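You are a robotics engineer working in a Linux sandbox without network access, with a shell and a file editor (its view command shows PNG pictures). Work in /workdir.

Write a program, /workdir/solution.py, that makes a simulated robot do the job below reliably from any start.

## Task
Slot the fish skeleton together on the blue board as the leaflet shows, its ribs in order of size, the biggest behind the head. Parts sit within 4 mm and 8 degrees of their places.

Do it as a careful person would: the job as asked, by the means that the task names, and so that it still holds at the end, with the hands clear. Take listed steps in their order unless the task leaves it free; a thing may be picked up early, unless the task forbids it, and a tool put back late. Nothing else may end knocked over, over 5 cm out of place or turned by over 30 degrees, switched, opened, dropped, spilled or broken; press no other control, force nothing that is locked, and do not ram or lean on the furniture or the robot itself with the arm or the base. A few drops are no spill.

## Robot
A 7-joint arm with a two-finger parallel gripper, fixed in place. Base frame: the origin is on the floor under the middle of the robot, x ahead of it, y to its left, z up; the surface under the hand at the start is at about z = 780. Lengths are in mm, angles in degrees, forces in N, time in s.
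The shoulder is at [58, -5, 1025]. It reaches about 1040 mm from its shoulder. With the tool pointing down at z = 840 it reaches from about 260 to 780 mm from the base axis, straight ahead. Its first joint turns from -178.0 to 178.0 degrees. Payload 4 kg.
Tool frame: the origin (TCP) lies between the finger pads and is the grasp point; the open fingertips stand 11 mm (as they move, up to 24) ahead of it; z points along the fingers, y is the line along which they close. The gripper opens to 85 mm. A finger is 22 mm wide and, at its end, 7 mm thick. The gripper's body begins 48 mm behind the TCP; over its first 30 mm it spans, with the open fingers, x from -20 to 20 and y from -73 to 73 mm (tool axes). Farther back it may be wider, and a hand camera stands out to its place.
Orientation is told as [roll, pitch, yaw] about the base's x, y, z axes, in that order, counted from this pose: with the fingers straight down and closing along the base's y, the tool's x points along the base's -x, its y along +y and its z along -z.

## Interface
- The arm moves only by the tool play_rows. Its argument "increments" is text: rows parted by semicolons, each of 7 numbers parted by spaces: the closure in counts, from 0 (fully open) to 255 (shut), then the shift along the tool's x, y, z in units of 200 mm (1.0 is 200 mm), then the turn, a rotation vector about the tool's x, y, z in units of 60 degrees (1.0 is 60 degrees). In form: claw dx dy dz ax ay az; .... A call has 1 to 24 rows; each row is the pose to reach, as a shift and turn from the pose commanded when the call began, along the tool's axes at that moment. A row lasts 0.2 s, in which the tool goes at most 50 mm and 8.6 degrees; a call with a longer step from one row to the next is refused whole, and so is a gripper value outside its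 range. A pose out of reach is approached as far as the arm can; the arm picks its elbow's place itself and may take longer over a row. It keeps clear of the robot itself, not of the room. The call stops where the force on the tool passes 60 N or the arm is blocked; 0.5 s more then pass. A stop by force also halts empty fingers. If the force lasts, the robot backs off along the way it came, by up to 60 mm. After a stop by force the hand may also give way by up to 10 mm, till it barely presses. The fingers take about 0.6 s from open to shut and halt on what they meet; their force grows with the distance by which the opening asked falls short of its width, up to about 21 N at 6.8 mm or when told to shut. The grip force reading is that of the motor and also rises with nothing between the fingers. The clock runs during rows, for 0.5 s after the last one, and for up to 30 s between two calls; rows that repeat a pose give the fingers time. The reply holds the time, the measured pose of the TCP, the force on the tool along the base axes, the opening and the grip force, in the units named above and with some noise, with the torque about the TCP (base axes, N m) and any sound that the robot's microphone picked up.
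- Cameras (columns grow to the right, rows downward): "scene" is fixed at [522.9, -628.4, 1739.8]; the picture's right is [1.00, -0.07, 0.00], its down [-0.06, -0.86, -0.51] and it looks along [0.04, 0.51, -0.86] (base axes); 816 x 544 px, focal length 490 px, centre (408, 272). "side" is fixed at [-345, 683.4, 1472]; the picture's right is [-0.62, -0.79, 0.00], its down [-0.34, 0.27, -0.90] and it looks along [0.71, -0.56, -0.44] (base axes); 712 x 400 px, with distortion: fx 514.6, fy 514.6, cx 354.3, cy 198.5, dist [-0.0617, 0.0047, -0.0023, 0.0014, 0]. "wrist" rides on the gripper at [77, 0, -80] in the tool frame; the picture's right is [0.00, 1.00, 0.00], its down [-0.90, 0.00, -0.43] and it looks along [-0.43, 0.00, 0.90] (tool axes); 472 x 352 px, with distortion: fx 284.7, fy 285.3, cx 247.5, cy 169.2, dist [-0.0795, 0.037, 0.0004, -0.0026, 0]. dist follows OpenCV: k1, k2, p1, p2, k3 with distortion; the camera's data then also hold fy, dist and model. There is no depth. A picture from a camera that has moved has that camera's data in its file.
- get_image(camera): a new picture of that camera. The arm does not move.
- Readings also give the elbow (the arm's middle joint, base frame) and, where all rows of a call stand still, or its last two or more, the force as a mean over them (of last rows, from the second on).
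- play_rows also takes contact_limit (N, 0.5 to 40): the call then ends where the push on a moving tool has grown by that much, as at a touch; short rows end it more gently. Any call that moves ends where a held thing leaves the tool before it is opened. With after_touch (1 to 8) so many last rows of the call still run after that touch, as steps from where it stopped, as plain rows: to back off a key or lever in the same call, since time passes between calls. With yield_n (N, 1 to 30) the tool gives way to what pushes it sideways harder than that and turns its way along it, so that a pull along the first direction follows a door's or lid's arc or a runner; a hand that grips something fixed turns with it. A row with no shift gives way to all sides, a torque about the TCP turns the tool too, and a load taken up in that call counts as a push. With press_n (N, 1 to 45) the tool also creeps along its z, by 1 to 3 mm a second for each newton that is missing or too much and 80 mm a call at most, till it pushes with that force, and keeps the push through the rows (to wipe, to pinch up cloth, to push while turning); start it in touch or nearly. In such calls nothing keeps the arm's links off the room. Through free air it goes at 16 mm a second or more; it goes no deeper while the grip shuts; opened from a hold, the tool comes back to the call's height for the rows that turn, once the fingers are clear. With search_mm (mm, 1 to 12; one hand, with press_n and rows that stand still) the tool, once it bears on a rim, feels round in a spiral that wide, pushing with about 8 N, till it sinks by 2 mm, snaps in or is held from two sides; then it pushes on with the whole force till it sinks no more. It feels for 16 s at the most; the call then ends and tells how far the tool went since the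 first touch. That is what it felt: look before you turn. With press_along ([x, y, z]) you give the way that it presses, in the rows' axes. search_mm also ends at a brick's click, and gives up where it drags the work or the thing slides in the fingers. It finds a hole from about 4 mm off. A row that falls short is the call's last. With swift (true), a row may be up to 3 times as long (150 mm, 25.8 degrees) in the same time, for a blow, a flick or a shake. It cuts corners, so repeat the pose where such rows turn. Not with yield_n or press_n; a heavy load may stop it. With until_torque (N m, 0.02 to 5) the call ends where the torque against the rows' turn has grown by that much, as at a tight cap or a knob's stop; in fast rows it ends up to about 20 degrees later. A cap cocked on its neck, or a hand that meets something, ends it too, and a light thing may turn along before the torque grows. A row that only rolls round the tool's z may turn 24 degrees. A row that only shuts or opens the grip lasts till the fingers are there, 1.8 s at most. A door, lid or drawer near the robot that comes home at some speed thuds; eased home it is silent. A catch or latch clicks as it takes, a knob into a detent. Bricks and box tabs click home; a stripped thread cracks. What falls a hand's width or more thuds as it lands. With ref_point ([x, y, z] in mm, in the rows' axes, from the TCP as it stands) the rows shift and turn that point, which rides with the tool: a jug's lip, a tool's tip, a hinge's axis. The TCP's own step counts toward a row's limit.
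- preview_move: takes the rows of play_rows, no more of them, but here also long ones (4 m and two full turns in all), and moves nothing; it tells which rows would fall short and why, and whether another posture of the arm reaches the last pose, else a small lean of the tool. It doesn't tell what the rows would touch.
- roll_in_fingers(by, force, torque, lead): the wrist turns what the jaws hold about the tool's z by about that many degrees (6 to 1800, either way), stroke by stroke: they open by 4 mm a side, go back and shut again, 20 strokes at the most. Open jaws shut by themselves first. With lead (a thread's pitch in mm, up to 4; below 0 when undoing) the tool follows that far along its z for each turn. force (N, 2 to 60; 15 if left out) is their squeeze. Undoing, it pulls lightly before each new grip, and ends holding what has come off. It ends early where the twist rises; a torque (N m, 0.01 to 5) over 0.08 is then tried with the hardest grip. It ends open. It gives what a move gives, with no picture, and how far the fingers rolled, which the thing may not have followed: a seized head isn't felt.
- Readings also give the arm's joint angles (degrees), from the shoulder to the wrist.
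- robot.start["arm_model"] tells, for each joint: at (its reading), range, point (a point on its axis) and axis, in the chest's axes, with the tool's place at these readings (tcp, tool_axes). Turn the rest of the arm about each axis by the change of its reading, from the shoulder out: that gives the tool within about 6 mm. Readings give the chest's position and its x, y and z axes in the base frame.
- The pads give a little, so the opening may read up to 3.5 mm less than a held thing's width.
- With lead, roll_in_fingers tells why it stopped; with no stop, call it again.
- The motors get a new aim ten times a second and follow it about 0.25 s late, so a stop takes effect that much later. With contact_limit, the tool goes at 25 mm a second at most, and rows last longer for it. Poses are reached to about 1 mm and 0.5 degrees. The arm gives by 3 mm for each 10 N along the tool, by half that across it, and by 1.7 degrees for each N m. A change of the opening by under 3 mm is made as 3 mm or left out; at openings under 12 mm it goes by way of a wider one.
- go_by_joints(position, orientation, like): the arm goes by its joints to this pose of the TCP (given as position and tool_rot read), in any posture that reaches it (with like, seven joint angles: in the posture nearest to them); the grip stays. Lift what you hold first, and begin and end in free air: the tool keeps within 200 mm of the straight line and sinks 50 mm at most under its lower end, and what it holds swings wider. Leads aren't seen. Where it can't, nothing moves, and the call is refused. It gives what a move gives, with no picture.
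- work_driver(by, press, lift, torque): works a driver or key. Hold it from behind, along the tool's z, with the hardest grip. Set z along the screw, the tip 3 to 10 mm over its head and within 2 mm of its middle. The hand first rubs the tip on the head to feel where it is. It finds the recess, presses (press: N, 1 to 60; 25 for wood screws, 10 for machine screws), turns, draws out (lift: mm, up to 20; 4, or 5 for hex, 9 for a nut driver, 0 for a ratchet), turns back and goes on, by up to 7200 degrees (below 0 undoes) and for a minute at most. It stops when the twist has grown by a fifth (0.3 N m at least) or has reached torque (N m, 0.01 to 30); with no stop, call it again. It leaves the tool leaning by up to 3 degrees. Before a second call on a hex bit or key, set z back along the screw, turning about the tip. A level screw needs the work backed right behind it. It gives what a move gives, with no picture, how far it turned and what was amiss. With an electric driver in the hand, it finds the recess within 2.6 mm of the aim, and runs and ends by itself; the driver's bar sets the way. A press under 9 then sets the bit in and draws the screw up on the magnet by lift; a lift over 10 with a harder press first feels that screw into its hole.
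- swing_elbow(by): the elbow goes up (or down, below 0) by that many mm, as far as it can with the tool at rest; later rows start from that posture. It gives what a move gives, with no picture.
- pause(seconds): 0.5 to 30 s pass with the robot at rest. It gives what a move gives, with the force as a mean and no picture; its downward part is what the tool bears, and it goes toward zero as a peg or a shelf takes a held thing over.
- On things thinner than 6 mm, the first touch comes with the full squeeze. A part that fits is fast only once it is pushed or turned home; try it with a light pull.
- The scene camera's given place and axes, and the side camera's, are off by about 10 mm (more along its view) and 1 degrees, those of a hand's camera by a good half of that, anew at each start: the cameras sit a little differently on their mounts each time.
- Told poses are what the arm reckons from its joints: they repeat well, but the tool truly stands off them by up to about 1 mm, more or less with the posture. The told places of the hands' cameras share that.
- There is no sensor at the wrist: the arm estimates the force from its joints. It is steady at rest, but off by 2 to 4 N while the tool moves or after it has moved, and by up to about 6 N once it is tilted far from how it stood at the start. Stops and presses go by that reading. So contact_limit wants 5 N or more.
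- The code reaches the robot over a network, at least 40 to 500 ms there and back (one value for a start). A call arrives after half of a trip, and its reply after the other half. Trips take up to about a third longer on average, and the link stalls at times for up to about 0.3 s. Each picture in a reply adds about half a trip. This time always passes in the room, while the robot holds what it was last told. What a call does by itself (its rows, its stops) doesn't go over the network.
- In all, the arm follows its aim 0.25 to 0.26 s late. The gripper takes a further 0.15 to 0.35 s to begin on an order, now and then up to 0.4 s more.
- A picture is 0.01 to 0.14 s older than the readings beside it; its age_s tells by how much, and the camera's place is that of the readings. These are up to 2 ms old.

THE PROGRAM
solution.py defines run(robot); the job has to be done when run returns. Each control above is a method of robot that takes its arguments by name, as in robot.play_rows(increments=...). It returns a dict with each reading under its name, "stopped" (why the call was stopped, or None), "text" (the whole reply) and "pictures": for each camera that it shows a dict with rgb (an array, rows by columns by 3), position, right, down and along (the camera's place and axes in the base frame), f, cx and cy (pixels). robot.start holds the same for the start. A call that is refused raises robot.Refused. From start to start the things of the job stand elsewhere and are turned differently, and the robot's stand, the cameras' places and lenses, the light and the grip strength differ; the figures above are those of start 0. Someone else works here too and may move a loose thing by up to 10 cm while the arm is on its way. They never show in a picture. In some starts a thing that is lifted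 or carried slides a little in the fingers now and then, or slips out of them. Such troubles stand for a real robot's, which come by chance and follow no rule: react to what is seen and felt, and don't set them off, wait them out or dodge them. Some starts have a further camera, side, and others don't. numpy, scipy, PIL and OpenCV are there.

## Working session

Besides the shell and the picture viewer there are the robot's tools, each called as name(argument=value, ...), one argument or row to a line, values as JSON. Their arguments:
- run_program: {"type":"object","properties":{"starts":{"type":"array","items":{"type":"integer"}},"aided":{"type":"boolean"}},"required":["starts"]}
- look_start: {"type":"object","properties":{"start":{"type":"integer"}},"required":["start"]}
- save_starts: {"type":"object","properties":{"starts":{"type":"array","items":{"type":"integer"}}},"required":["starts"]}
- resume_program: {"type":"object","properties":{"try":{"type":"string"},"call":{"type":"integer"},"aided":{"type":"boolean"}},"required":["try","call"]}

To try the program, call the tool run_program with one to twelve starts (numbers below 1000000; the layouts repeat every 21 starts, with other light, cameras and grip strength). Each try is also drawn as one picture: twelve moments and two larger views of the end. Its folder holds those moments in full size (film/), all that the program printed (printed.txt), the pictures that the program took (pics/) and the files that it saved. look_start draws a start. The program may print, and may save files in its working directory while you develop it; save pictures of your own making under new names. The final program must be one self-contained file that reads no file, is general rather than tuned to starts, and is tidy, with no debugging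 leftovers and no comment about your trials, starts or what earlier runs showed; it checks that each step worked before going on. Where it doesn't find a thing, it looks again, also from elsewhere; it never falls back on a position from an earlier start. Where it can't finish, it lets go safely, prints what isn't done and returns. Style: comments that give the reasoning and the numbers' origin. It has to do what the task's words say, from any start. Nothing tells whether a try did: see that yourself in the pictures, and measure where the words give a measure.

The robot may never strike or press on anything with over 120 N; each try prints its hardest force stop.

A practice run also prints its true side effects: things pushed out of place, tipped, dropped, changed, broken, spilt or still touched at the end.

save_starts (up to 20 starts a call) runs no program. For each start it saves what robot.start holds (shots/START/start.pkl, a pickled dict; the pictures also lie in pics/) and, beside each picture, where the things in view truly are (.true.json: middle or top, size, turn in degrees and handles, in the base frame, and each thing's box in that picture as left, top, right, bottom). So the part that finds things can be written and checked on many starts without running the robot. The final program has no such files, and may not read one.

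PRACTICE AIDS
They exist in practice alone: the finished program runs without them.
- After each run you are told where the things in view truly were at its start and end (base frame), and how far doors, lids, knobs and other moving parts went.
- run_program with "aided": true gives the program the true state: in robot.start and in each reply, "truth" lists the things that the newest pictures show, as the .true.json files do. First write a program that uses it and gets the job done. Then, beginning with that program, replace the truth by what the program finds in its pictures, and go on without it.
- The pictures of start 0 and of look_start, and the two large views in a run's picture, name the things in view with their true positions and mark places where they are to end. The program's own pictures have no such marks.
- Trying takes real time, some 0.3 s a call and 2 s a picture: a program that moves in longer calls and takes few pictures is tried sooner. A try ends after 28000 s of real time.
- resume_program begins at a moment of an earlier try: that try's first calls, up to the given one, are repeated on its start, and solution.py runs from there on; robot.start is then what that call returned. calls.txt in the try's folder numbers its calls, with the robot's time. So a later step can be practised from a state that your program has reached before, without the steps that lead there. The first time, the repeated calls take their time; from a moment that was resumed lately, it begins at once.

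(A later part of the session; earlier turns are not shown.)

run_program(
  starts=[15,11,0,1,3,4,5,6],
  aided=true,
)

```text
start 15: the program crashed; ended at 105 s after 46 calls; force stops 0; side effects: none; picture: runs/012_start15/film.png
truly, at the start (base frame, mm): fish backbone middle [733.0, -92.0, 838.0], turned -94.0 degrees; fish rib middle [485.0, 337.0, 833.0], turned -88.0 degrees; fish rib middle [486.0, 299.0, 855.0], turned -88.0 degrees; fish rib middle [488.0, 261.0, 819.0], turned -88.0 degrees; fish rib middle [489.0, 223.0, 842.0], turned -88.0 degrees; fish rib middle [490.0, 185.0, 828.0], turned -88.0 degrees; forked prop middle [568.0, 309.0, 829.0], turned -88.0 degrees; plywood seaweed middle [571.0, 224.0, 821.0], turned -88.0 degrees; fish rib middle [546.0, -447.0, 846.0], turned -52.0 degrees; fish rib middle [570.0, -477.0, 823.0], turned -52.0 degrees; fish rib middle [593.0, -507.0, 851.0], turned -52.0 degrees; fish rib middle [617.0, -536.0, 837.0], turned -52.0 degrees; forked prop middle [618.0, -406.0, 829.0], turned -52.0 degrees; plywood seaweed middle [671.0, -472.0, 821.0], turned -52.0 degrees; slotted block middle [520.0, 262.0, 789.0], turned -88.0 degrees
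truly, at the end (base frame, mm): fish backbone middle [733.0, -92.0, 838.0], turned -94.0 degrees; fish rib middle [485.0, 337.0, 833.0], turned -88.0 degrees; fish rib middle [486.0, 299.0, 855.0], turned -88.0 degrees; fish rib middle [488.0, 261.0, 819.0], turned -88.0 degrees; fish rib middle [489.0, 223.0, 842.0], turned -88.0 degrees; fish rib middle [490.0, 185.0, 828.0], turned -88.0 degrees; forked prop middle [574.0, 310.0, 832.0], turned -88.0 degrees; plywood seaweed middle [571.0, 224.0, 821.0], turned -88.0 degrees; fish rib middle [546.0, -447.0, 846.0], turned -52.0 degrees; fish rib middle [570.0, -477.0, 823.0], turned -52.0 degrees; fish rib middle [593.0, -507.0, 851.0], turned -52.0 degrees; fish rib middle [617.0, -536.0, 837.0], turned -52.0 degrees; forked prop middle [618.0, -406.0, 829.0], turned -52.0 degrees; plywood seaweed middle [671.0, -472.0, 821.0], turned -52.0 degrees; slotted block middle [520.0, 262.0, 789.0], turned -88.0 degrees
dentify ((block of 5 ribs, 0.57), (block of 5 ribs, 0.82))
[39 91s] [[ 538.  191.    0.  209.  367.  505.  621.  717.  801.]
 [1078.  878.  665.  470.  297.  184.   72.    0.   46.]
 [  88.    0.  173.  277.  357.  438.  501.  554.  610.]
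 [ 560.  378.  229.   79.    0.   82.  138.  175.  205.]
 [ 797.  576.  388.  246.  124.    0.   63.  103.  133.]
 [   0.  231.  402.  498.  594.  656.  720.  779.  828.]
 [1151.  939.  728.  529.  365.  243.  140.   56.    0.]
 [ 618.  348.   87.    0.  117.  228.  309.  395.  476.]
 [1124.  865.  639.  442.  263.   95.    0.  128.  195.]]
[39 91s] grip prop (0, 0.00, 35.01)
[41 96s] pick look [ 1.13 -0.61  0.  ] 0.80
   [44] TRUTH HELD forked prop [-0.07  0.13 38.3 ] at [568. 309. 830.] yaw -88.0 tilt 0
[44 101s] gripped 5.90 (-1.20, 0.90, 1.10)
   [46] TRUTH LEFT forked prop at [574. 310. 832.] yaw -88.0 tilt 9 [785.0, 879.0]
   [46] TEXT ['stopped in row 4: the held thing left the tool; the commanded pose is now the measured one']
real time 89 s, cpu 8 s
Traceback (most recent call last):
  File "/workdir/dev/wrap.py", line 51, in run
    try: (main or fish.run)(spy)
         ~~~~~~~~~~~~~~~~~~^^^^^
  File "/workdir/fish.py", line 1040, in run
    Job(robot).run()
    ~~~~~~~~~~~~~~^^
  File "/workdir/fish.py", line 1030, in run
    self.insert(part, seat, depth)
    ~~~~~~~~~~~^^^^^^^^^^^^^^^^^^^
  File "/workdir/fish.py", line 964, in insert
    self.go(raised(board.place @ seat @ grip, depth + 8))
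    ~~~~~~~^^^^^^^^^^^^^^^^^^^^^^^^^^^^^^^^^^^^^^^^^^^^^^
  File "/workdir/fish.py", line 818, in go
    self.arm.travel(goal, CLEAR_Z + hanging, opening)
    ~~~~~~~~~~~~~~~^^^^^^^^^^^^^^^^^^^^^^^^^^^^^^^^^^
  File "/workdir/fish.py", line 573, in travel
    self.move(raised(self.aim, max(height - self.aim[2, 3], 0)),
    ~~~~~~~~~^^^^^^^^^^^^^^^^^^^^^^^^^^^^^^^^^^^^^^^^^^^^^^^^^^^
  File "/workdir/fish.py", line 569, in move
    raise Trouble("the arm stopped on its way: %s" % (self.reply["stopped"] or "out of reach"))
fish.Trouble: the arm stopped on its way: stopped in row 4: the held thing left the tool; the commanded pose is now the measured one

start 11: the program crashed; ended at 273 s after 130 calls; force stops 0; side effects: fs rib2 is still touched; picture: runs/012_start11/film.png
truly, at the start (base frame, mm): fish backbone middle [726.0, 23.0, 838.0], turned -83.0 degrees; fish rib middle [550.0, 438.0, 833.0], turned -72.0 degrees; fish rib middle [562.0, 402.0, 855.0], turned -72.0 degrees; fish rib middle [574.0, 366.0, 819.0], turned -72.0 degrees; fish rib middle [585.0, 329.0, 842.0], turned -72.0 degrees; fish rib middle [597.0, 293.0, 828.0], turned -72.0 degrees; forked prop middle [637.0, 434.0, 829.0], turned -72.0 degrees; plywood seaweed middle [664.0, 353.0, 821.0], turned -72.0 degrees; fish rib middle [669.0, -286.0, 846.0], turned -111.0 degrees; fish rib middle [656.0, -321.0, 823.0], turned -111.0 degrees; fish rib middle [642.0, -357.0, 851.0], turned -111.0 degrees; fish rib middle [629.0, -393.0, 837.0], turned -111.0 degrees; forked prop middle [742.0, -326.0, 829.0], turned -111.0 degrees; plywood seaweed middle [712.0, -406.0, 821.0], turned -111.0 degrees; slotted block middle [604.0, 376.0, 789.0], turned -72.0 degrees
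truly, at the end (base frame, mm): fish backbone middle [583.0, 4.0, 879.0], turned -90.0 degrees; fish rib middle [550.0, 438.0, 833.0], turned -72.0 degrees; fish rib middle [583.0, 105.0, 878.0], turned -90.0 degrees; fish rib middle [573.0, 365.0, 819.0], turned -72.0 degrees; fish rib middle [585.0, 329.0, 842.0], turned -72.0 degrees; fish rib middle [597.0, 293.0, 828.0], turned -72.0 degrees; forked prop middle [583.0, 157.0, 829.0], turned -90.0 degrees; plywood seaweed middle [635.0, 74.0, 821.0], turned -90.0 degrees; fish rib middle [676.0, -289.0, 846.0], turned -110.0 degrees; fish rib middle [662.0, -324.0, 823.0], turned -110.0 degrees; fish rib middle [588.0, 78.0, 943.0], turned -90.0 degrees; fish rib middle [637.0, -396.0, 837.0], turned -110.0 degrees; forked prop middle [582.0, -159.0, 829.0], turned -90.0 degrees; plywood seaweed middle [530.0, -75.0, 821.0], turned -90.0 degrees; blue display board middle [583.0, 0.0, 789.0], turned -90.0 degrees; grooved strip middle [726.0, 18.0, 789.0], turned -83.0 degrees
ackbone (0, 0.00, 52.24)
[94 207s] pick look [-0.1   1.02  0.  ] 0.89
   [97] TRUTH HELD fish backbone [ 6.7  -0.24  6.59] at [726.  23. 838.] yaw -83.0 tilt 0
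[97 212s] gripped 6.00 (1.40, 0.70, 0.00)
[100 217s] place look [-0.02 -0.93  0.  ] 0.97
[101 218s] hover [-0.5  -0.14 47.83]
[102 220s] entered [-0.    0.14 38.43] (0.10, 1.50, -0.10) False
[103 223s] pushed [-0.2   0.36 -0.17] (-1.70, 1.40, 2.00) False
   [104] TRUTH LEFT fish backbone at [583.   4. 879.] yaw -90.0 tilt 0 [826.0, 932.0]
[105 226s] grip rib 1 (0, 0.00, 32.17)
[107 231s] pick look [0.24 0.71 0.  ] 0.81
   [110] TRUTH HELD fish rib 140 [-1.08 -0.5  73.7 ] at [561. 402. 855.] yaw -72.0 tilt 0
[110 235s] gripped 6.00 (0.40, 1.50, 1.20)
[113 241s] place look [-0.25  0.53  0.  ] 0.97
[113 241s] spine look [-0.15 -0.11  0.  ] 1.00
[114 242s] hover [-0.49 -0.29 86.85]
[115 244s] entered [-0.84 -0.09 77.65] (-0.60, 1.70, -0.50) False
[116 249s] pushed [0.11 0.66 0.05] (-0.10, 1.40, 4.00) False
   [117] TRUTH LEFT fish rib 140 at [582. 106. 878.] yaw -90.0 tilt 0 [808.0, 948.0]
[118 252s] grip rib 2 (0, 0.00, 19.61)
[120 255s] pick look [-1.29  3.1   0.  ] 0.42
   [123] TRUTH HELD fish rib 131 [ 5.19  0.27 68.6 ] at [ 650. -360.  851.] yaw -110.0 tilt 0
[123 260s] gripped 6.00 (-1.10, 1.80, 1.30)
[126 267s] place look [-0.42 -0.11  0.  ] 0.90
[126 267s] spine look [-0.22 -0.27  0.  ] 0.99
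[127 268s] hover [ 0.1  -0.07 82.25]
[128 270s] entered [ 0.3   0.33 73.05] (0.50, 1.10, 0.30) False
   [129] TEXT ["stopped in row 5: the force on the tool changed by as much as was asked; the commanded pose now lies on the row's line, as far along as the tool got"]
[129 271s] pushed [ 0.3   0.43 65.65] (-0.50, 2.20, 0.40) True
[130 273s] pressed [ 0.9   0.27 65.25] (-0.60, 1.50, 8.80)
real time 280 s, cpu 12 s
Traceback (most recent call last):
  File "/workdir/dev/wrap.py", line 51, in run
    try: (main or fish.run)(spy)
         ~~~~~~~~~~~~~~~~~~^^^^^
  File "/workdir/fish.py", line 1040, in run
    Job(robot).run()
    ~~~~~~~~~~~~~~^^
  File "/workdir/fish.py", line 1030, in run
    self.insert(part, seat, depth)
    ~~~~~~~~~~~^^^^^^^^^^^^^^^^^^^
  File "/workdir/fish.py", line 995, in insert
    raise Trouble("the %s didn't go home" % part.name)
fish.Trouble: the rib 2 didn't go home

start 0: the program ran to its end; ended at 446 s after 224 calls; force stops 0; side effects: none; picture: runs/012_start0/film.png
truly, at the start (base frame, mm): fish backbone middle [733.0, -2.0, 838.0], turned -101.0 degrees; fish rib middle [535.0, 352.0, 833.0], turned -123.0 degrees; fish rib middle [514.0, 320.0, 855.0], turned -123.0 degrees; fish rib middle [493.0, 288.0, 819.0], turned -123.0 degrees; fish rib middle [472.0, 257.0, 842.0], turned -123.0 degrees; fish rib middle [451.0, 225.0, 828.0], turned -123.0 degrees; forked prop middle [586.0, 281.0, 829.0], turned -123.0 degrees; plywood seaweed middle [539.0, 210.0, 821.0], turned -123.0 degrees; fish rib middle [516.0, -410.0, 846.0], turned -72.0 degrees; fish rib middle [527.0, -446.0, 823.0], turned -72.0 degrees; fish rib middle [538.0, -482.0, 851.0], turned -72.0 degrees; fish rib middle [550.0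, -519.0, 837.0], turned -72.0 degrees; forked prop middle [597.0, -397.0, 829.0], turned -72.0 degrees; plywood seaweed middle [623.0, -478.0, 821.0], turned -72.0 degrees; slotted block middle [563.0, -455.0, 789.0], turned -72.0 degrees; blue display board middle [582.0, -100.0, 789.0], turned -90.0 degrees
truly, at the end (base frame, mm): fish backbone middle [582.0, -95.0, 879.0], turned -90.0 degrees; fish rib middle [582.0, -129.0, 878.0], turned -90.0 degrees; fish rib middle [583.0, 6.0, 878.0], turned -90.0 degrees; fish rib middle [582.0, -210.0, 878.0], turned -90.0 degrees; fish rib middle [583.0, -75.0, 878.0], turned -90.0 degrees; fish rib middle [583.0, -156.0, 878.0], turned -90.0 degrees; forked prop middle [582.0, 58.0, 829.0], turned -90.0 degrees; plywood seaweed middle [634.0, -25.0, 821.0], turned -90.0 degrees; fish rib middle [582.0, -48.0, 878.0], turned -90.0 degrees; fish rib middle [583.0, -183.0, 878.0], turned -90.0 degrees; fish rib middle [583.0, -21.0, 878.0], turned -90.0 degrees; fish rib middle [582.0, -102.0, 878.0], turned -90.0 degrees; forked prop middle [582.0, -258.0, 829.0], turned -90.0 degrees; plywood seaweed middle [530.0, -175.0, 821.0], turned -90.0 degrees; blue display board middle [582.0, -100.0, 789.0], turned -90.0 degrees; grooved strip middle [732.0, -6.0, 789.0], turned -101.0 degrees
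67 338s] entered [ 0.18  0.69 58.98] (0.90, 1.70, 0.80) False
[168 342s] pushed [ 0.67 -0.39 -0.02] (1.60, -0.60, 4.00) False
   [169] TRUTH LEFT fish rib 104 at [ 582. -102.  878.] yaw -90.0 tilt 0 [826.0, 930.0]
[170 344s] grip rib 6 (0, 0.00, 54.13)
[172 348s] pick look [-0.   -0.12  0.  ] 0.89
   [175] TRUTH HELD fish rib 95 [ 0.44  0.13 50.  ] at [534. 351. 833.] yaw -123.0 tilt 0
[175 353s] gripped 6.10 (1.80, -0.10, 2.70)
[178 360s] place look [0.34 0.61 0.  ] 0.69
[178 360s] spine look [-0.07 -0.86  0.  ] 0.97
[179 362s] hover [-0.3  -0.79 63.88]
[180 363s] entered [-0.2  -0.42 54.78] (-0.80, -0.10, 1.60) False
[181 367s] pushed [ 0.07 -0.29 -0.02] (-0.10, 0.10, 5.30) False
   [182] TRUTH LEFT fish rib 95 at [ 582. -129.  878.] yaw -90.0 tilt 0 [830.0, 925.0]
[183 371s] grip rib 7 (0, 0.00, 52.67)
[185 374s] pick look [ 0.22 -0.07  0.  ] 0.93
   [188] TRUTH HELD fish rib 86 [ 0.25  0.06 47.4 ] at [451. 225. 828.] yaw -123.0 tilt 0
[188 379s] gripped 6.10 (0.10, -0.10, 0.80)
[191 385s] place look [-0.63 -0.14  0.  ] 0.66
[191 385s] spine look [-0.14 -0.87  0.  ] 0.94
[192 387s] hover [ 0.81  1.02 59.88]
[193 389s] entered [ 0.81 -0.08 50.88] (0.00, 0.10, 0.20) False
[194 392s] pushed [ 0.71 -0.23 -0.12] (-0.40, -0.40, 3.60) False
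   [195] TRUTH LEFT fish rib 86 at [ 582. -156.  878.] yaw -90.0 tilt 0 [835.0, 921.0]
[196 395s] grip rib 8 (0, 0.00, 99.00)
[198 398s] pick look [ 0.18 -0.14  0.  ] 0.74
   [201] TRUTH HELD fish rib 77 [-0.08 -0.04 41.6 ] at [ 527. -446.  824.] yaw -72.0 tilt 0
[201 403s] gripped 6.10 (-0.30, 0.60, 0.40)
[204 409s] place look [-0.13 -0.21  0.  ] 0.67
[204 409s] spine look [-0.18 -1.13  0.  ] 0.92
[205 410s] hover [-0.1   0.06 55.88]
[206 412s] entered [-0.06 -0.04 47.38] (0.60, 0.00, 2.40) False
[207 416s] pushed [ 0.34  0.06 -0.12] (1.20, 0.90, 4.00) False
   [208] TRUTH LEFT fish rib 77 at [ 583. -183.  878.] yaw -90.0 tilt 0 [839.0, 916.0]
[209 419s] grip rib 9 (0, 0.00, 99.00)
[211 423s] pick look [-0.27 -0.17  0.  ] 0.96
   [214] TRUTH HELD fish rib 68 [-0.74 -0.35 40.6 ] at [493. 289. 819.] yaw -123.0 tilt 0
[214 428s] gripped 6.10 (-0.20, 0.20, 1.80)
[217 434s] place look [-0.43 -0.02  0.  ] 0.65
[217 434s] spine look [-0.13 -1.35  0.  ] 0.86
[218 436s] hover [ 0.26 -0.22 50.98]
[219 438s] entered [-0.38  0.18 41.38] (0.50, 0.30, 0.70) False
[220 441s] pushed [ 0.66 -0.65  0.28] (0.20, 0.30, 3.10) False
   [221] TRUTH LEFT fish rib 68 at [ 582. -210.  878.] yaw -90.0 tilt 0 [844.0, 912.0]
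real time 419 s, cpu 15 s

start 1: the program crashed; ended at 227 s after 116 calls; force stops 0; side effects: fs rib1 is still touched; picture: runs/012_start1/film.png
truly, at the start (base frame, mm): fish backbone middle [772.0, -115.0, 838.0], turned -86.0 degrees; fish rib middle [474.0, 337.0, 833.0], turned -86.0 degrees; fish rib middle [477.0, 299.0, 855.0], turned -86.0 degrees; fish rib middle [480.0, 261.0, 819.0], turned -86.0 degrees; fish rib middle [483.0, 223.0, 842.0], turned -86.0 degrees; fish rib middle [486.0, 185.0, 828.0], turned -86.0 degrees; forked prop middle [559.0, 312.0, 829.0], turned -86.0 degrees; plywood seaweed middle [565.0, 227.0, 821.0], turned -86.0 degrees; fish rib middle [474.0, -432.0, 846.0], turned -65.0 degrees; fish rib middle [490.0, -466.0, 823.0], turned -65.0 degrees; fish rib middle [506.0, -500.0, 851.0], turned -65.0 degrees; fish rib middle [522.0, -535.0, 837.0], turned -65.0 degrees; forked prop middle [553.0, -408.0, 829.0], turned -65.0 degrees; plywood seaweed middle [589.0, -485.0, 821.0], turned -65.0 degrees; slotted block middle [512.0, 263.0, 789.0], turned -86.0 degrees
truly, at the end (base frame, mm): fish backbone middle [582.0, -96.0, 879.0], turned -90.0 degrees; fish rib middle [474.0, 337.0, 833.0], turned -86.0 degrees; fish rib middle [583.0, 5.0, 878.0], turned -90.0 degrees; fish rib middle [480.0, 261.0, 819.0], turned -86.0 degrees; fish rib middle [483.0, 223.0, 842.0], turned -86.0 degrees; fish rib middle [486.0, 185.0, 828.0], turned -86.0 degrees; forked prop middle [583.0, 58.0, 829.0], turned -90.0 degrees; plywood seaweed middle [634.0, -26.0, 821.0], turned -90.0 degrees; fish rib middle [474.0, -432.0, 846.0], turned -65.0 degrees; fish rib middle [490.0, -466.0, 823.0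], turned -65.0 degrees; fish rib middle [506.0, -500.0, 851.0], turned -65.0 degrees; fish rib middle [522.0, -535.0, 837.0], turned -65.0 degrees; forked prop middle [582.0, -258.0, 829.0], turned -90.0 degrees; plywood seaweed middle [530.0, -175.0, 821.0], turned -90.0 degrees; blue display board middle [582.0, -100.0, 789.0], turned -90.0 degrees; grooved strip middle [772.0, -119.0, 789.0], turned -86.0 degrees
weed [-0.9  -0.45 35.49] at [ 589. -485.  821.] yaw -65.0 tilt 0
[83 167s] gripped 6.10 (0.30, -0.90, 0.30)
[86 173s] place look [0.01 0.53 0.  ] 0.83
[87 174s] hover [-0.33 -0.21 15.19]
[88 176s] entered [-0.13 -0.41  6.89] (0.40, -1.20, 0.90) False
[89 177s] pushed [-0.23 -0.31  0.39] (-0.50, -0.80, 6.80) False
   [90] TRUTH LEFT plywood seaweed at [ 530. -175.  821.] yaw -90.0 tilt 0 [785.0, 857.0]
[91 180s] grip backbone (0, 0.00, 99.00)
   TRUTH leaflet [ 950. -154.  913.] -84.0
[93 184s] pick look [ 0.74  1.88 -0.  ] 0.93
   [96] TRUTH HELD fish backbone [ 7.55 -0.77  7.13] at [ 772. -115.  838.] yaw -86.0 tilt 0
[96 189s] gripped 6.10 (-0.40, -0.70, 1.10)
[99 194s] place look [ 0.72 -0.71  0.  ] 0.93
[100 195s] hover [-0.06 -0.4  47.21]
[101 197s] entered [-0.37  0.1  38.21] (1.00, -0.70, 1.10) False
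[102 200s] pushed [-0.27  0.43  0.49] (0.30, -1.10, 6.80) False
   [103] TRUTH LEFT fish backbone at [582. -96. 879.] yaw -90.0 tilt 0 [826.0, 932.0]
[104 203s] grip rib 1 (0, 0.00, 32.17)
[106 208s] pick look [ 0.6   0.48 -0.  ] 0.79
   [109] TRUTH HELD fish rib 140 [-0.94 -0.21 72.7 ] at [477. 298. 855.] yaw -86.0 tilt 0
[109 212s] gripped 6.10 (0.60, -0.30, 1.10)
   [111] TRUTH IN HAND fish rib 140 [-0.94 -0.21 72.7 ] -> [-0.47 -0.56 76.7 ] yaw -90.0 tilt 0
[112 217s] place look [-0.15  0.44  0.  ] 0.98
[112 217s] spine look [-0.06  0.06  0.  ] 0.99
[113 219s] hover [ 0.61  0.79 86.19]
[114 220s] entered [ 0.31  0.29 76.89] (-0.10, 0.50, 0.20) False
   [115] TEXT ["stopped in row 20: the force on the tool changed by as much as was asked; the commanded pose now lies on the row's line, as far along as the tool got"]
[115 225s] pushed [0.91 0.09 3.69] (0.50, -1.00, 3.30) True
[116 227s] pressed [1.46 0.19 3.49] (-0.50, -0.70, 10.20)
real time 224 s, cpu 11 s
Traceback (most recent call last):
  File "/workdir/dev/wrap.py", line 51, in run
    try: (main or fish.run)(spy)
         ~~~~~~~~~~~~~~~~~~^^^^^
  File "/workdir/fish.py", line 1040, in run
    Job(robot).run()
    ~~~~~~~~~~~~~~^^
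  File "/workdir/fish.py", line 1030, in run
    self.insert(part, seat, depth)
    ~~~~~~~~~~~^^^^^^^^^^^^^^^^^^^
  File "/workdir/fish.py", line 995, in insert
    raise Trouble("the %s didn't go home" % part.name)
fish.Trouble: the rib 1 didn't go home

start 3: the program crashed; ended at 247 s after 118 calls; force stops 0; side effects: fs rib1 is still touched; picture: runs/012_start3/film.png
truly, at the start (base frame, mm): fish backbone middle [811.0, 29.0, 838.0], turned -96.0 degrees; fish rib middle [602.0, 350.0, 833.0], turned -103.0 degrees; fish rib middle [593.0, 313.0, 855.0], turned -103.0 degrees; fish rib middle [584.0, 276.0, 819.0], turned -103.0 degrees; fish rib middle [575.0, 239.0, 842.0], turned -103.0 degrees; fish rib middle [567.0, 202.0, 828.0], turned -103.0 degrees; forked prop middle [675.0, 301.0, 829.0], turned -103.0 degrees; plywood seaweed middle [655.0, 218.0, 821.0], turned -103.0 degrees; fish rib middle [599.0, -324.0, 846.0], turned -106.0 degrees; fish rib middle [589.0, -360.0, 823.0], turned -106.0 degrees; fish rib middle [578.0, -397.0, 851.0], turned -106.0 degrees; fish rib middle [568.0, -433.0, 837.0], turned -106.0 degrees; forked prop middle [675.0, -357.0, 829.0], turned -106.0 degrees; plywood seaweed middle [652.0, -439.0, 821.0], turned -106.0 degrees; slotted block middle [615.0, 269.0, 789.0], turned -103.0 degrees; blue display board middle [632.0, -50.0, 789.0], turned -90.0 degrees
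truly, at the end (base frame, mm): fish backbone middle [633.0, -46.0, 879.0], turned -90.0 degrees; fish rib middle [602.0, 350.0, 833.0], turned -104.0 degrees; fish rib middle [633.0, 56.0, 878.0], turned -90.0 degrees; fish rib middle [584.0, 276.0, 819.0], turned -104.0 degrees; fish rib middle [575.0, 239.0, 842.0], turned -104.0 degrees; fish rib middle [566.0, 202.0, 828.0], turned -104.0 degrees; forked prop middle [632.0, 107.0, 829.0], turned -90.0 degrees; plywood seaweed middle [684.0, 24.0, 821.0], turned -90.0 degrees; fish rib middle [599.0, -324.0, 846.0], turned -106.0 degrees; fish rib middle [589.0, -360.0, 823.0], turned -106.0 degrees; fish rib middle [578.0, -397.0, 851.0], turned -106.0 degrees; fish rib middle [568.0, -433.0, 837.0], turned -106.0 degrees; forked prop middle [633.0, -209.0, 829.0], turned -90.0 degrees; plywood seaweed middle [580.0, -126.0, 821.0], turned -90.0 degrees; blue display board middle [632.0, -51.0, 789.0], turned -90.0 degrees; grooved strip middle [815.0, 24.0, 789.0], turned -96.0 degrees
3.76  0.61 34.56] at [ 651. -439.  822.] yaw -106.0 tilt 0
[84 182s] gripped 6.10 (-0.40, -1.80, 1.00)
[87 188s] place look [0.27 0.52 0.  ] 0.94
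[88 189s] hover [-0.45 -0.86 15.46]
[89 191s] entered [-0.15 -0.16  6.76] (0.50, 1.30, 1.60) False
[90 192s] pushed [-0.15  0.04 -0.24] (-0.10, 1.90, 3.90) False
   [91] TRUTH LEFT plywood seaweed at [ 580. -126.  821.] yaw -90.0 tilt 0 [785.0, 857.0]
[92 196s] grip backbone (0, 6.50, 67.90)
   TRUTH leaflet [1024.   22.  913.] -93.0
[95 204s] pick look [0.53 0.88 0.  ] 0.88
   [98] TRUTH HELD fish backbone [-7.98 -0.34  6.53] at [809.  29. 839.] yaw -96.0 tilt 6
   [98] TRUTH MOVED grooved strip [810.  24. 789.] -96.0 -> [814.  24. 790.] -96.0 tilt 2
[98 209s] gripped 6.10 (-0.30, 0.60, 0.90)
   [99] TRUTH MOVED grooved strip [814.  24. 790.] -96.0 -> [815.  24. 789.] -96.0 tilt 0
[101 214s] place look [-0.63 -0.13  0.  ] 0.99
[102 215s] hover [ 0.02 -0.27 47.37]
[103 217s] entered [ 0.12  0.23 38.57] (-0.20, -0.80, 1.20) False
[104 220s] pushed [ 0.12  0.53 -1.23] (-0.80, 0.20, 4.40) False
   [105] TRUTH LEFT fish backbone at [632. -46. 879.] yaw -90.0 tilt 0 [826.0, 932.0]
[106 223s] grip rib 1 (0, 0.00, 32.17)
[108 228s] pick look [0.06 0.48 0.  ] 0.81
   [111] TRUTH HELD fish rib 140 [-0.07  1.09 74.5 ] at [593. 313. 855.] yaw -103.0 tilt 0
[111 232s] gripped 6.10 (0.50, 0.10, 2.40)
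   [113] TRUTH IN HAND fish rib 140 [-0.07  1.09 74.5 ] -> [ 0.02  0.36 79.3 ] yaw -90.0 tilt 0
[114 238s] place look [0.25 0.09 0.  ] 0.98
[114 238s] spine look [-0.1   0.12  0.  ] 0.97
[115 239s] hover [-0.13 -0.32 86.66]
[116 241s] entered [-0.03 -0.32 77.56] (-0.30, 0.60, 1.80) False
[117 245s] pushed [ 1.02 -0.22  4.36] (-1.40, -0.30, 9.50) False
[118 247s] pressed [ 1.43 -0.27  4.26] (0.00, -0.10, 9.40)
real time 240 s, cpu 11 s
Traceback (most recent call last):
  File "/workdir/dev/wrap.py", line 51, in run
    try: (main or fish.run)(spy)
         ~~~~~~~~~~~~~~~~~~^^^^^
  File "/workdir/fish.py", line 1040, in run
    Job(robot).run()
    ~~~~~~~~~~~~~~^^
  File "/workdir/fish.py", line 1030, in run
    self.insert(part, seat, depth)
    ~~~~~~~~~~~^^^^^^^^^^^^^^^^^^^
  File "/workdir/fish.py", line 995, in insert
    raise Trouble("the %s didn't go home" % part.name)
fish.Trouble: the rib 1 didn't go home

start 4: the program crashed; ended at 360 s after 168 calls; force stops 0; side effects: fs rib5 is still touched; picture: runs/012_start4/film.png
truly, at the start (base frame, mm): fish backbone middle [756.0, -35.0, 838.0], turned -86.0 degrees; fish rib middle [584.0, 422.0, 833.0], turned -101.0 degrees; fish rib middle [577.0, 384.0, 855.0], turned -101.0 degrees; fish rib middle [569.0, 347.0, 819.0], turned -101.0 degrees; fish rib middle [562.0, 310.0, 842.0], turned -101.0 degrees; fish rib middle [554.0, 273.0, 828.0], turned -101.0 degrees; forked prop middle [658.0, 375.0, 829.0], turned -101.0 degrees; plywood seaweed middle [642.0, 292.0, 821.0], turned -101.0 degrees; fish rib middle [596.0, -314.0, 846.0], turned -87.0 degrees; fish rib middle [598.0, -352.0, 823.0], turned -87.0 degrees; fish rib middle [600.0, -390.0, 851.0], turned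 -87.0 degrees; fish rib middle [602.0, -428.0, 837.0], turned -87.0 degrees; forked prop middle [679.0, -322.0, 829.0], turned -87.0 degrees; plywood seaweed middle [683.0, -406.0, 821.0], turned -87.0 degrees; blue display board middle [582.0, 0.0, 789.0], turned -90.0 degrees; slotted block middle [601.0, 341.0, 789.0], turned -101.0 degrees
truly, at the end (base frame, mm): fish backbone middle [583.0, 5.0, 879.0], turned -90.0 degrees; fish rib middle [584.0, 422.0, 833.0], turned -101.0 degrees; fish rib middle [583.0, 106.0, 878.0], turned -90.0 degrees; fish rib middle [569.0, 347.0, 819.0], turned -101.0 degrees; fish rib middle [583.0, 26.0, 878.0], turned -90.0 degrees; fish rib middle [554.0, 273.0, 828.0], turned -101.0 degrees; forked prop middle [583.0, 158.0, 829.0], turned -90.0 degrees; plywood seaweed middle [634.0, 75.0, 821.0], turned -90.0 degrees; fish rib middle [583.0, 52.0, 878.0], turned -90.0 degrees; fish rib middle [598.0, -352.0, 823.0], turned -87.0 degrees; fish rib middle [583.0, 79.0, 878.0], turned -90.0 degrees; fish rib middle [583.0, -2.0, 878.0], turned -90.0 degrees; forked prop middle [583.0, -158.0, 829.0], turned -90.0 degrees; plywood seaweed middle [530.0, -75.0, 821.0], turned -90.0 degrees; blue display board middle [582.0, 0.0, 789.0], turned -90.0 degrees; grooved strip middle [756.0, -40.0, 789.0], turned -86.0 degrees
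.0 tilt 0
[135 289s] gripped 6.00 (0.30, 2.30, -0.80)
[138 296s] place look [-0.36  0.24  0.  ] 0.89
[138 296s] spine look [ 0.06 -0.31  0.  ] 0.93
[139 298s] hover [-0.61  0.57 77.76]
[140 300s] entered [ 0.21  0.48 68.86] (1.70, 0.10, 0.10) False
[141 304s] pushed [ 0.71  0.46 -0.25] (1.00, 0.40, 5.00) False
   [142] TRUTH LEFT fish rib 122 at [583.  52. 878.] yaw -90.0 tilt 0 [817.0, 939.0]
[143 308s] grip rib 4 (0, 0.00, 19.61)
[145 310s] pick look [-0.32 -0.04  0.  ] 0.86
   [148] TRUTH HELD fish rib 113 [-0.91 -0.04 59.  ] at [562. 310. 842.] yaw -101.0 tilt 0
[148 316s] gripped 6.00 (0.10, -1.30, 0.00)
[151 322s] place look [0.   0.12 0.  ] 0.83
[151 322s] spine look [ 0.06 -0.23  0.  ] 0.93
[152 324s] hover [-0.06 -0.36 73.15]
[153 326s] entered [ 0.24 -0.26 63.95] (1.70, -1.00, 0.30) False
[154 330s] pushed [ 0.54 -0.06 -0.15] (-1.10, -2.60, 4.90) False
   [155] TRUTH LEFT fish rib 113 at [583.  25. 878.] yaw -90.0 tilt 0 [821.0, 934.0]
[156 334s] grip rib 5 (0, 0.00, 54.13)
[158 338s] pick look [-0.14 -0.06  0.  ] 0.90
   [161] TRUTH HELD fish rib 104 [-0.01 -0.01 55.1 ] at [ 602. -428.  837.] yaw -87.0 tilt 0
[161 343s] gripped 6.00 (1.20, -2.20, -0.90)
   [163] TRUTH IN HAND fish rib 104 [-0.01 -0.01 55.1 ] -> [-0.09  0.11 60.3 ] yaw -90.0 tilt 0
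[164 350s] place look [-0.45  0.02  0.  ] 0.74
[164 350s] spine look [ 0.07 -0.87  0.  ] 0.96
[165 352s] hover [ 0.36 -0.37 68.75]
[166 354s] entered [ 0.16 -0.27 59.25] (2.60, -0.90, -0.90) False
   [167] TEXT ["stopped in row 16: the force on the tool changed by as much as was asked; the commanded pose now lies on the row's line, as far along as the tool got"]
[167 358s] pushed [ 0.68 -0.17  5.35] (0.00, -1.00, -0.30) True
[168 360s] pressed [1.14 0.13 4.96] (-2.20, -0.50, 10.60)
real time 328 s, cpu 14 s
Traceback (most recent call last):
  File "/workdir/dev/wrap.py", line 51, in run
    try: (main or fish.run)(spy)
         ~~~~~~~~~~~~~~~~~~^^^^^
  File "/workdir/fish.py", line 1040, in run
    Job(robot).run()
    ~~~~~~~~~~~~~~^^
  File "/workdir/fish.py", line 1030, in run
    self.insert(part, seat, depth)
    ~~~~~~~~~~~^^^^^^^^^^^^^^^^^^^
  File "/workdir/fish.py", line 995, in insert
    raise Trouble("the %s didn't go home" % part.name)
fish.Trouble: the rib 5 didn't go home

start 5: the program crashed; ended at 194 s after 102 calls; force stops 0; side effects: fs spine is still touched; picture: runs/012_start5/film.png
truly, at the start (base frame, mm): fish backbone middle [715.0, -262.0, 838.0], turned -83.0 degrees; fish rib middle [580.0, 254.0, 833.0], turned -63.0 degrees; fish rib middle [597.0, 220.0, 855.0], turned -63.0 degrees; fish rib middle [615.0, 186.0, 819.0], turned -63.0 degrees; fish rib middle [632.0, 153.0, 842.0], turned -63.0 degrees; fish rib middle [650.0, 119.0, 828.0], turned -63.0 degrees; forked prop middle [667.0, 264.0, 829.0], turned -63.0 degrees; plywood seaweed middle [706.0, 188.0, 821.0], turned -63.0 degrees; fish rib middle [473.0, -450.0, 846.0], turned -93.0 degrees; fish rib middle [471.0, -488.0, 823.0],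 turned -93.0 degrees; fish rib middle [469.0, -526.0, 851.0], turned -93.0 degrees; fish rib middle [468.0, -564.0, 837.0], turned -93.0 degrees; forked prop middle [554.0, -466.0, 829.0], turned -93.0 degrees; plywood seaweed middle [550.0, -551.0, 821.0], turned -93.0 degrees; blue display board middle [582.0, -150.0, 789.0], turned -90.0 degrees; grooved strip middle [715.0, -267.0, 789.0], turned -83.0 degrees
truly, at the end (base frame, mm): fish backbone middle [582.0, -149.0, 888.0], turned -90.0 degrees; fish rib middle [580.0, 254.0, 833.0], turned -63.0 degrees; fish rib middle [597.0, 220.0, 855.0], turned -63.0 degrees; fish rib middle [614.0, 186.0, 819.0], turned -63.0 degrees; fish rib middle [631.0, 152.0, 842.0], turned -63.0 degrees; fish rib middle [649.0, 119.0, 828.0], turned -63.0 degrees; forked prop middle [581.0, 9.0, 829.0], turned -90.0 degrees; plywood seaweed middle [633.0, -74.0, 821.0], turned -90.0 degrees; fish rib middle [472.0, -450.0, 846.0], turned -93.0 degrees; fish rib middle [470.0, -488.0, 823.0], turned -93.0 degrees; fish rib middle [469.0, -526.0, 851.0], turned -93.0 degrees; fish rib middle [467.0, -564.0, 837.0], turned -93.0 degrees; forked prop middle [582.0, -309.0, 829.0], turned -90.0 degrees; plywood seaweed middle [530.0, -226.0, 821.0], turned -90.0 degrees; blue display board middle [582.0, -150.0, 789.0], turned -90.0 degrees; grooved strip middle [715.0, -267.0, 789.0], turned -83.0 degrees
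ed (0, 0.00, 21.10)
[66 133s] pick look [-0.24 -0.49  0.  ] 0.65
   [69] TRUTH HELD plywood seaweed [-0.23 -0.7  35.5 ] at [705. 188. 821.] yaw -63.0 tilt 1
[69 138s] gripped 5.90 (0.50, 0.80, -1.00)
[72 144s] place look [ 0.11 -0.09  0.  ] 0.75
[73 145s] hover [-0.18 -0.18 15.79]
[74 147s] entered [0.43 0.84 6.59] (-0.90, -1.70, -1.10) False
[75 148s] pushed [-0.08  0.32 -0.31] (0.30, -0.80, 2.30) False
   [76] TRUTH LEFT plywood seaweed at [633. -74. 821.] yaw -90.0 tilt 0 [785.0, 857.0]
[77 151s] grip seaweed (-6, 0.00, 11.42)
[79 155s] pick look [-0.21 -0.18  0.  ] 0.62
   [82] TRUTH HELD plywood seaweed [-2.18 -1.14 35.88] at [ 550. -551.  821.] yaw -92.0 tilt 1
[82 160s] gripped 5.90 (-0.10, 0.50, -1.00)
[85 166s] place look [-0.15 -0.22  0.  ] 0.88
[86 168s] hover [-0.61 -0.69 15.39]
[87 169s] entered [-0.11  0.2   6.99] (1.40, 0.10, -1.10) False
[88 171s] pushed [-0.01  0.4  -0.01] (0.10, 0.10, 1.30) False
   [89] TRUTH LEFT plywood seaweed at [ 530. -226.  821.] yaw -90.0 tilt 0 [785.0, 857.0]
[90 173s] grip backbone (0, 0.00, 74.31)
[92 177s] pick look [0.8  1.28 0.  ] 0.82
   [95] TRUTH HELD fish backbone [ 7.75 -0.75  7.  ] at [ 714. -262.  838.] yaw -83.0 tilt 0
[95 181s] gripped 5.90 (-0.80, 1.30, -1.70)
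[98 186s] place look [ 1.05 -0.29  0.  ] 0.98
[99 188s] hover [ 0.73  0.14 48.23]
[100 190s] entered [ 0.23 -0.16 38.83] (-0.30, 0.80, -2.00) False
   [101] TEXT ["stopped in row 11: the force on the tool changed by as much as was asked; the commanded pose now lies on the row's line, as far along as the tool got"]
[101 192s] pushed [0.1  0.63 9.62] (-0.10, 0.60, 0.80) True
   [102] TRUTH MOVED forked prop [582.   8. 830.] -90.0 -> [581.   9. 829.] -90.0 tilt 2
[102 194s] pressed [-0.3   0.73  9.42] (-0.40, -0.20, 9.50)
real time 188 s, cpu 10 s
Traceback (most recent call last):
  File "/workdir/dev/wrap.py", line 51, in run
    try: (main or fish.run)(spy)
         ~~~~~~~~~~~~~~~~~~^^^^^
  File "/workdir/fish.py", line 1040, in run
    Job(robot).run()
    ~~~~~~~~~~~~~~^^
  File "/workdir/fish.py", line 1030, in run
    self.insert(part, seat, depth)
    ~~~~~~~~~~~^^^^^^^^^^^^^^^^^^^
  File "/workdir/fish.py", line 995, in insert
    raise Trouble("the %s didn't go home" % part.name)
fish.Trouble: the backbone didn't go home

start 6: the program ran to its end; ended at 414 s after 223 calls; force stops 0; side effects: none; picture: runs/012_start6/film.png
truly, at the start (base frame, mm): fish backbone middle [764.0, -70.0, 838.0], turned -79.0 degrees; fish rib middle [504.0, 287.0, 833.0], turned -70.0 degrees; fish rib middle [518.0, 252.0, 855.0], turned -70.0 degrees; fish rib middle [531.0, 216.0, 819.0], turned -70.0 degrees; fish rib middle [544.0, 180.0, 842.0], turned -70.0 degrees; fish rib middle [557.0, 145.0, 828.0], turned -70.0 degrees; forked prop middle [592.0, 287.0, 829.0], turned -70.0 degrees; plywood seaweed middle [622.0, 207.0, 821.0], turned -70.0 degrees; fish rib middle [471.0, -410.0, 846.0], turned -62.0 degrees; fish rib middle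 [489.0, -444.0, 823.0], turned -62.0 degrees; fish rib middle [507.0, -477.0, 851.0], turned -62.0 degrees; fish rib middle [525.0, -510.0, 837.0], turned -62.0 degrees; forked prop middle [549.0, -382.0, 829.0], turned -62.0 degrees; plywood seaweed middle [589.0, -456.0, 821.0], turned -62.0 degrees; slotted block middle [561.0, 227.0, 789.0], turned -70.0 degrees; blue display board middle [582.0, -100.0, 789.0], turned -90.0 degrees
truly, at the end (base frame, mm): fish backbone middle [583.0, -96.0, 879.0], turned -90.0 degrees; fish rib middle [583.0, -129.0, 878.0], turned -90.0 degrees; fish rib middle [583.0, 6.0, 878.0], turned -90.0 degrees; fish rib middle [583.0, -210.0, 878.0], turned -90.0 degrees; fish rib middle [583.0, -75.0, 878.0], turned -90.0 degrees; fish rib middle [583.0, -156.0, 878.0], turned -90.0 degrees; forked prop middle [583.0, 58.0, 829.0], turned -90.0 degrees; plywood seaweed middle [634.0, -25.0, 821.0], turned -90.0 degrees; fish rib middle [583.0, -48.0, 878.0], turned -90.0 degrees; fish rib middle [583.0, -184.0, 878.0], turned -90.0 degrees; fish rib middle [583.0, -21.0, 878.0], turned -90.0 degrees; fish rib middle [583.0, -102.0, 878.0], turned -90.0 degrees; forked prop middle [583.0, -258.0, 829.0], turned -90.0 degrees; plywood seaweed middle [530.0, -175.0, 821.0], turned -90.0 degrees; blue display board middle [582.0, -100.0, 789.0], turned -90.0 degrees; grooved strip middle [766.0, -74.0, 789.0], turned -79.0 degrees
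4s] entered [-0.55  0.39 59.48] (0.50, -0.60, 0.20) False
[167 318s] pushed [ 0.74 -0.1   0.08] (-1.20, -1.20, 4.90) False
   [168] TRUTH LEFT fish rib 104 at [ 583. -102.  878.] yaw -90.0 tilt 0 [826.0, 930.0]
[169 321s] grip rib 6 (0, 0.00, 54.13)
[171 324s] pick look [-0.   -0.11  0.  ] 0.87
   [174] TRUTH HELD fish rib 95 [-0.09 -0.47 50.7 ] at [505. 287. 833.] yaw -69.0 tilt 0
[174 328s] gripped 6.10 (0.40, -0.90, 0.10)
[177 334s] place look [-0.36 -0.01  0.  ] 0.71
[177 334s] spine look [ 0.07 -1.09  0.  ] 0.96
[178 336s] hover [-1.01 -0.33 63.98]
[179 338s] entered [-0.43 -0.53 54.48] (0.30, -1.60, 1.30) False
[180 341s] pushed [-0.16  0.17 -0.22] (0.10, -1.00, 4.80) False
   [181] TRUTH LEFT fish rib 95 at [ 583. -129.  878.] yaw -90.0 tilt 0 [830.0, 925.0]
[182 344s] grip rib 7 (0, 0.00, 13.73)
[184 347s] pick look [-0.17  0.2   0.  ] 0.92
   [187] TRUTH HELD fish rib 86 [-1.37 -0.11 46.9 ] at [557. 144. 828.] yaw -70.0 tilt 0
[187 352s] gripped 6.10 (0.90, -0.80, 0.00)
[190 357s] place look [-0.49 -0.12  0.  ] 0.71
[190 357s] spine look [-0.1  -1.26  0.  ] 0.94
[191 358s] hover [ 0.04 -0.43 59.68]
[192 360s] entered [ 0.24 -0.23 50.98] (0.40, -0.40, 1.20) False
[193 364s] pushed [ 0.24 -0.19 -0.32] (0.30, -1.30, 3.70) False
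   [194] TRUTH LEFT fish rib 86 at [ 582. -156.  878.] yaw -90.0 tilt 0 [835.0, 921.0]
[195 366s] grip rib 8 (0, 0.00, 99.00)
[197 369s] pick look [ 0.01 -0.14  0.  ] 0.89
   [200] TRUTH HELD fish rib 77 [ 0.17 -0.1  41.9 ] at [ 489. -444.  824.] yaw -61.0 tilt 0
[200 374s] gripped 6.10 (0.20, -0.90, 0.70)
[203 379s] place look [-0.02  0.03  0.  ] 0.70
[203 379s] spine look [-0.11 -1.29  0.  ] 0.94
[204 380s] hover [-0.11 -0.51 54.58]
[205 382s] entered [-0.11 -0.51 45.88] (0.20, -1.20, 1.20) False
[206 386s] pushed [ 0.23 -0.71 -0.32] (0.00, -0.70, 5.20) False
   [207] TRUTH LEFT fish rib 77 at [ 583. -184.  878.] yaw -90.0 tilt 0 [839.0, 916.0]
[208 388s] grip rib 9 (0, 0.00, 73.39)
[210 392s] pick look [ 0.04 -0.32  0.  ] 0.94
   [213] TRUTH HELD fish rib 68 [-0.68 -0.28 40.3 ] at [531. 216. 819.] yaw -70.0 tilt 0
[213 397s] gripped 6.10 (0.80, -0.80, 0.80)
[216 403s] place look [-0.14 -0.04  0.  ] 0.67
[216 403s] spine look [-0.1  -1.33  0.  ] 0.88
[217 404s] hover [ 0.49 -0.06 50.18]
[218 406s] entered [-0.32  0.53 40.88] (0.10, -1.40, 1.10) False
[219 409s] pushed [ 0.61  0.11 -0.02] (-0.60, 0.50, 4.40) False
   [220] TRUTH LEFT fish rib 68 at [ 583. -210.  878.] yaw -90.0 tilt 0 [844.0, 912.0]
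real time 389 s, cpu 15 s
```

```bash
cd /workdir; for s in 15 11 0 1 3 4 5 6; do echo "== $s"; grep -E "IN HAND|MOVED|calibrated|identify|searched|left the" runs/012_start$s/printed.txt | cut -c1-170; done
```

```text
== 15
[24 55s] calibrated [  4.12   0.15 -10.76] [-0.42  0.23 -0.48] [581.89 -99.46 797.93] 90.02 1.00
[27 64s] identify ((strip, 0.71), (strip, 1.00))
[29 68s] identify ((block of 5 ribs, 0.56), (block of 5 ribs, 0.66), (block of 4 ribs, 0.61), (block of 4 ribs, 0.83))
[35 82s] identify ((block of 5 ribs, 0.57), (block of 5 ribs, 0.82))
   [46] TEXT ['stopped in row 4: the held thing left the tool; the commanded pose is now the measured one']
fish.Trouble: the arm stopped on its way: stopped in row 4: the held thing left the tool; the commanded pose is now the measured one
== 11
[23 52s] calibrated [4.22 6.17 4.46] [0.34 0.2  0.31] [581.63   0.01 797.95] 89.96 0.99
[26 60s] identify ((strip, 0.74), (strip, 0.98))
[28 64s] identify ((block of 5 ribs, 0.54), (block of 5 ribs, 0.66), (block of 4 ribs, 0.58), (block of 4 ribs, 0.87))
[34 77s] identify ((block of 5 ribs, 0.54), (block of 5 ribs, 0.84))
[49 123s] searched [ 0.4   0.22 -0.84] (2.10, -2.50, 6.20) time_s: 122.8
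   [85] TRUTH MOVED fish rib 122 [ 669. -286.  846.] -111.0 -> [ 676. -289.  846.] -110.0 tilt 0
   [85] TRUTH MOVED fish rib 77 [ 656. -321.  823.] -111.0 -> [ 662. -324.  823.] -110.0 tilt 0
   [85] TRUTH MOVED fish rib 131 [ 642. -357.  851.] -111.0 -> [ 651. -361.  851.] -110.0 tilt 1
   [85] TRUTH MOVED fish rib 104 [ 629. -393.  837.] -111.0 -> [ 637. -396.  837.] -110.0 tilt 1
   [85] TRUTH MOVED slotted block [ 679. -351.  789.] -111.0 -> [ 687. -353.  789.] -110.0 tilt 0
== 0
[22 52s] calibrated [  1.29   1.68 -12.95] [ 0.05 -0.03  0.01] [581.64 -99.8  797.92] 90.02 1.00
[25 60s] identify ((strip, 0.75), (strip, 0.99))
[27 64s] identify ((block of 5 ribs, 0.59), (block of 5 ribs, 0.71), (block of 4 ribs, 0.61), (block of 4 ribs, 0.85))
[33 77s] identify ((block of 5 ribs, 0.58), (block of 5 ribs, 0.78))
== 1
[23 51s] calibrated [ 0.26  1.95 -2.85] [ 0.01 -0.13 -0.14] [ 581.27 -100.65  797.91] 89.94 1.00
[26 60s] identify ((strip, 0.74), (strip, 1.00))
[28 63s] identify ((block of 5 ribs, 0.53), (block of 5 ribs, 0.80), (block of 4 ribs, 0.57), (block of 4 ribs, 0.68))
[34 78s] identify ((block of 4 ribs, 0.60), (block of 4 ribs, 0.85))
   [111] TRUTH IN HAND fish rib 140 [-0.94 -0.21 72.7 ] -> [-0.47 -0.56 76.7 ] yaw -90.0 tilt 0
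== 3
[24 51s] calibrated [ 4.05 -3.84  0.07] [ 0.16  0.04 -0.12] [632.01 -49.3  797.94] 90.05 1.00
[27 59s] identify ((strip, 0.73), (strip, 1.00))
[29 63s] identify ((block of 5 ribs, 0.53), (block of 5 ribs, 0.65), (block of 4 ribs, 0.57), (block of 4 ribs, 0.83))
[35 75s] identify ((block of 5 ribs, 0.55), (block of 5 ribs, 0.79))
[50 121s] searched [-0.19 -0.6  -0.34] (-0.90, -3.70, 7.60) time_s: 120.6
   [98] TRUTH MOVED grooved strip [810.  24. 789.] -96.0 -> [814.  24. 790.] -96.0 tilt 2
   [99] TRUTH MOVED grooved strip [814.  24. 790.] -96.0 -> [815.  24. 789.] -96.0 tilt 0
   [113] TRUTH IN HAND fish rib 140 [-0.07  1.09 74.5 ] -> [ 0.02  0.36 79.3 ] yaw -90.0 tilt 0
== 4
[23 56s] calibrated [ 5.69  5.34 -0.96] [-0.26  0.46  0.38] [582.06  -0.07 797.95] 89.96 0.99
[26 65s] identify ((strip, 0.66), (strip, 0.98))
[28 69s] identify ((block of 5 ribs, 0.54), (block of 5 ribs, 0.62), (block of 4 ribs, 0.58), (block of 4 ribs, 0.81))
[34 83s] identify ((block of 5 ribs, 0.50), (block of 5 ribs, 0.77))
   [163] TRUTH IN HAND fish rib 104 [-0.01 -0.01 55.1 ] -> [-0.09  0.11 60.3 ] yaw -90.0 tilt 0
== 5
[23 50s] calibrated [-0.3   4.08  6.42] [ 0.09 -0.12  0.43] [ 580.35 -149.89  797.91] 90.02 1.00
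[26 59s] identify ((strip, 0.77), (strip, 1.00))
[28 62s] identify ((block of 5 ribs, 0.49), (block of 5 ribs, 0.62), (block of 4 ribs, 0.52), (block of 4 ribs, 0.79))
[34 74s] identify ((block of 5 ribs, 0.53), (block of 5 ribs, 0.78))
[49 104s] searched [-0.03  0.21  0.29] (-0.50, -1.40, -1.20) time_s: 104.1
   [102] TRUTH MOVED forked prop [582.   8. 830.] -90.0 -> [581.   9. 829.] -90.0 tilt 2
== 6
[24 52s] calibrated [ 2.34  2.64 -5.82] [ 0.14 -0.05 -0.25] [ 582.46 -100.7   797.92] 89.94 1.00
[27 60s] identify ((strip, 0.74), (strip, 0.99))
[29 64s] identify ((block of 5 ribs, 0.56), (block of 5 ribs, 0.62), (block of 4 ribs, 0.59), (block of 4 ribs, 0.82))
[35 76s] identify ((block of 5 ribs, 0.49), (block of 5 ribs, 0.78))
[50 106s] searched [-0.2  -0.03 -0.12] (0.40, 0.00, -0.40) time_s: 105.5
[89 173s] searched [-0.23 -0.2  -0.02] (0.90, -1.90, 0.80) time_s: 172.9
```

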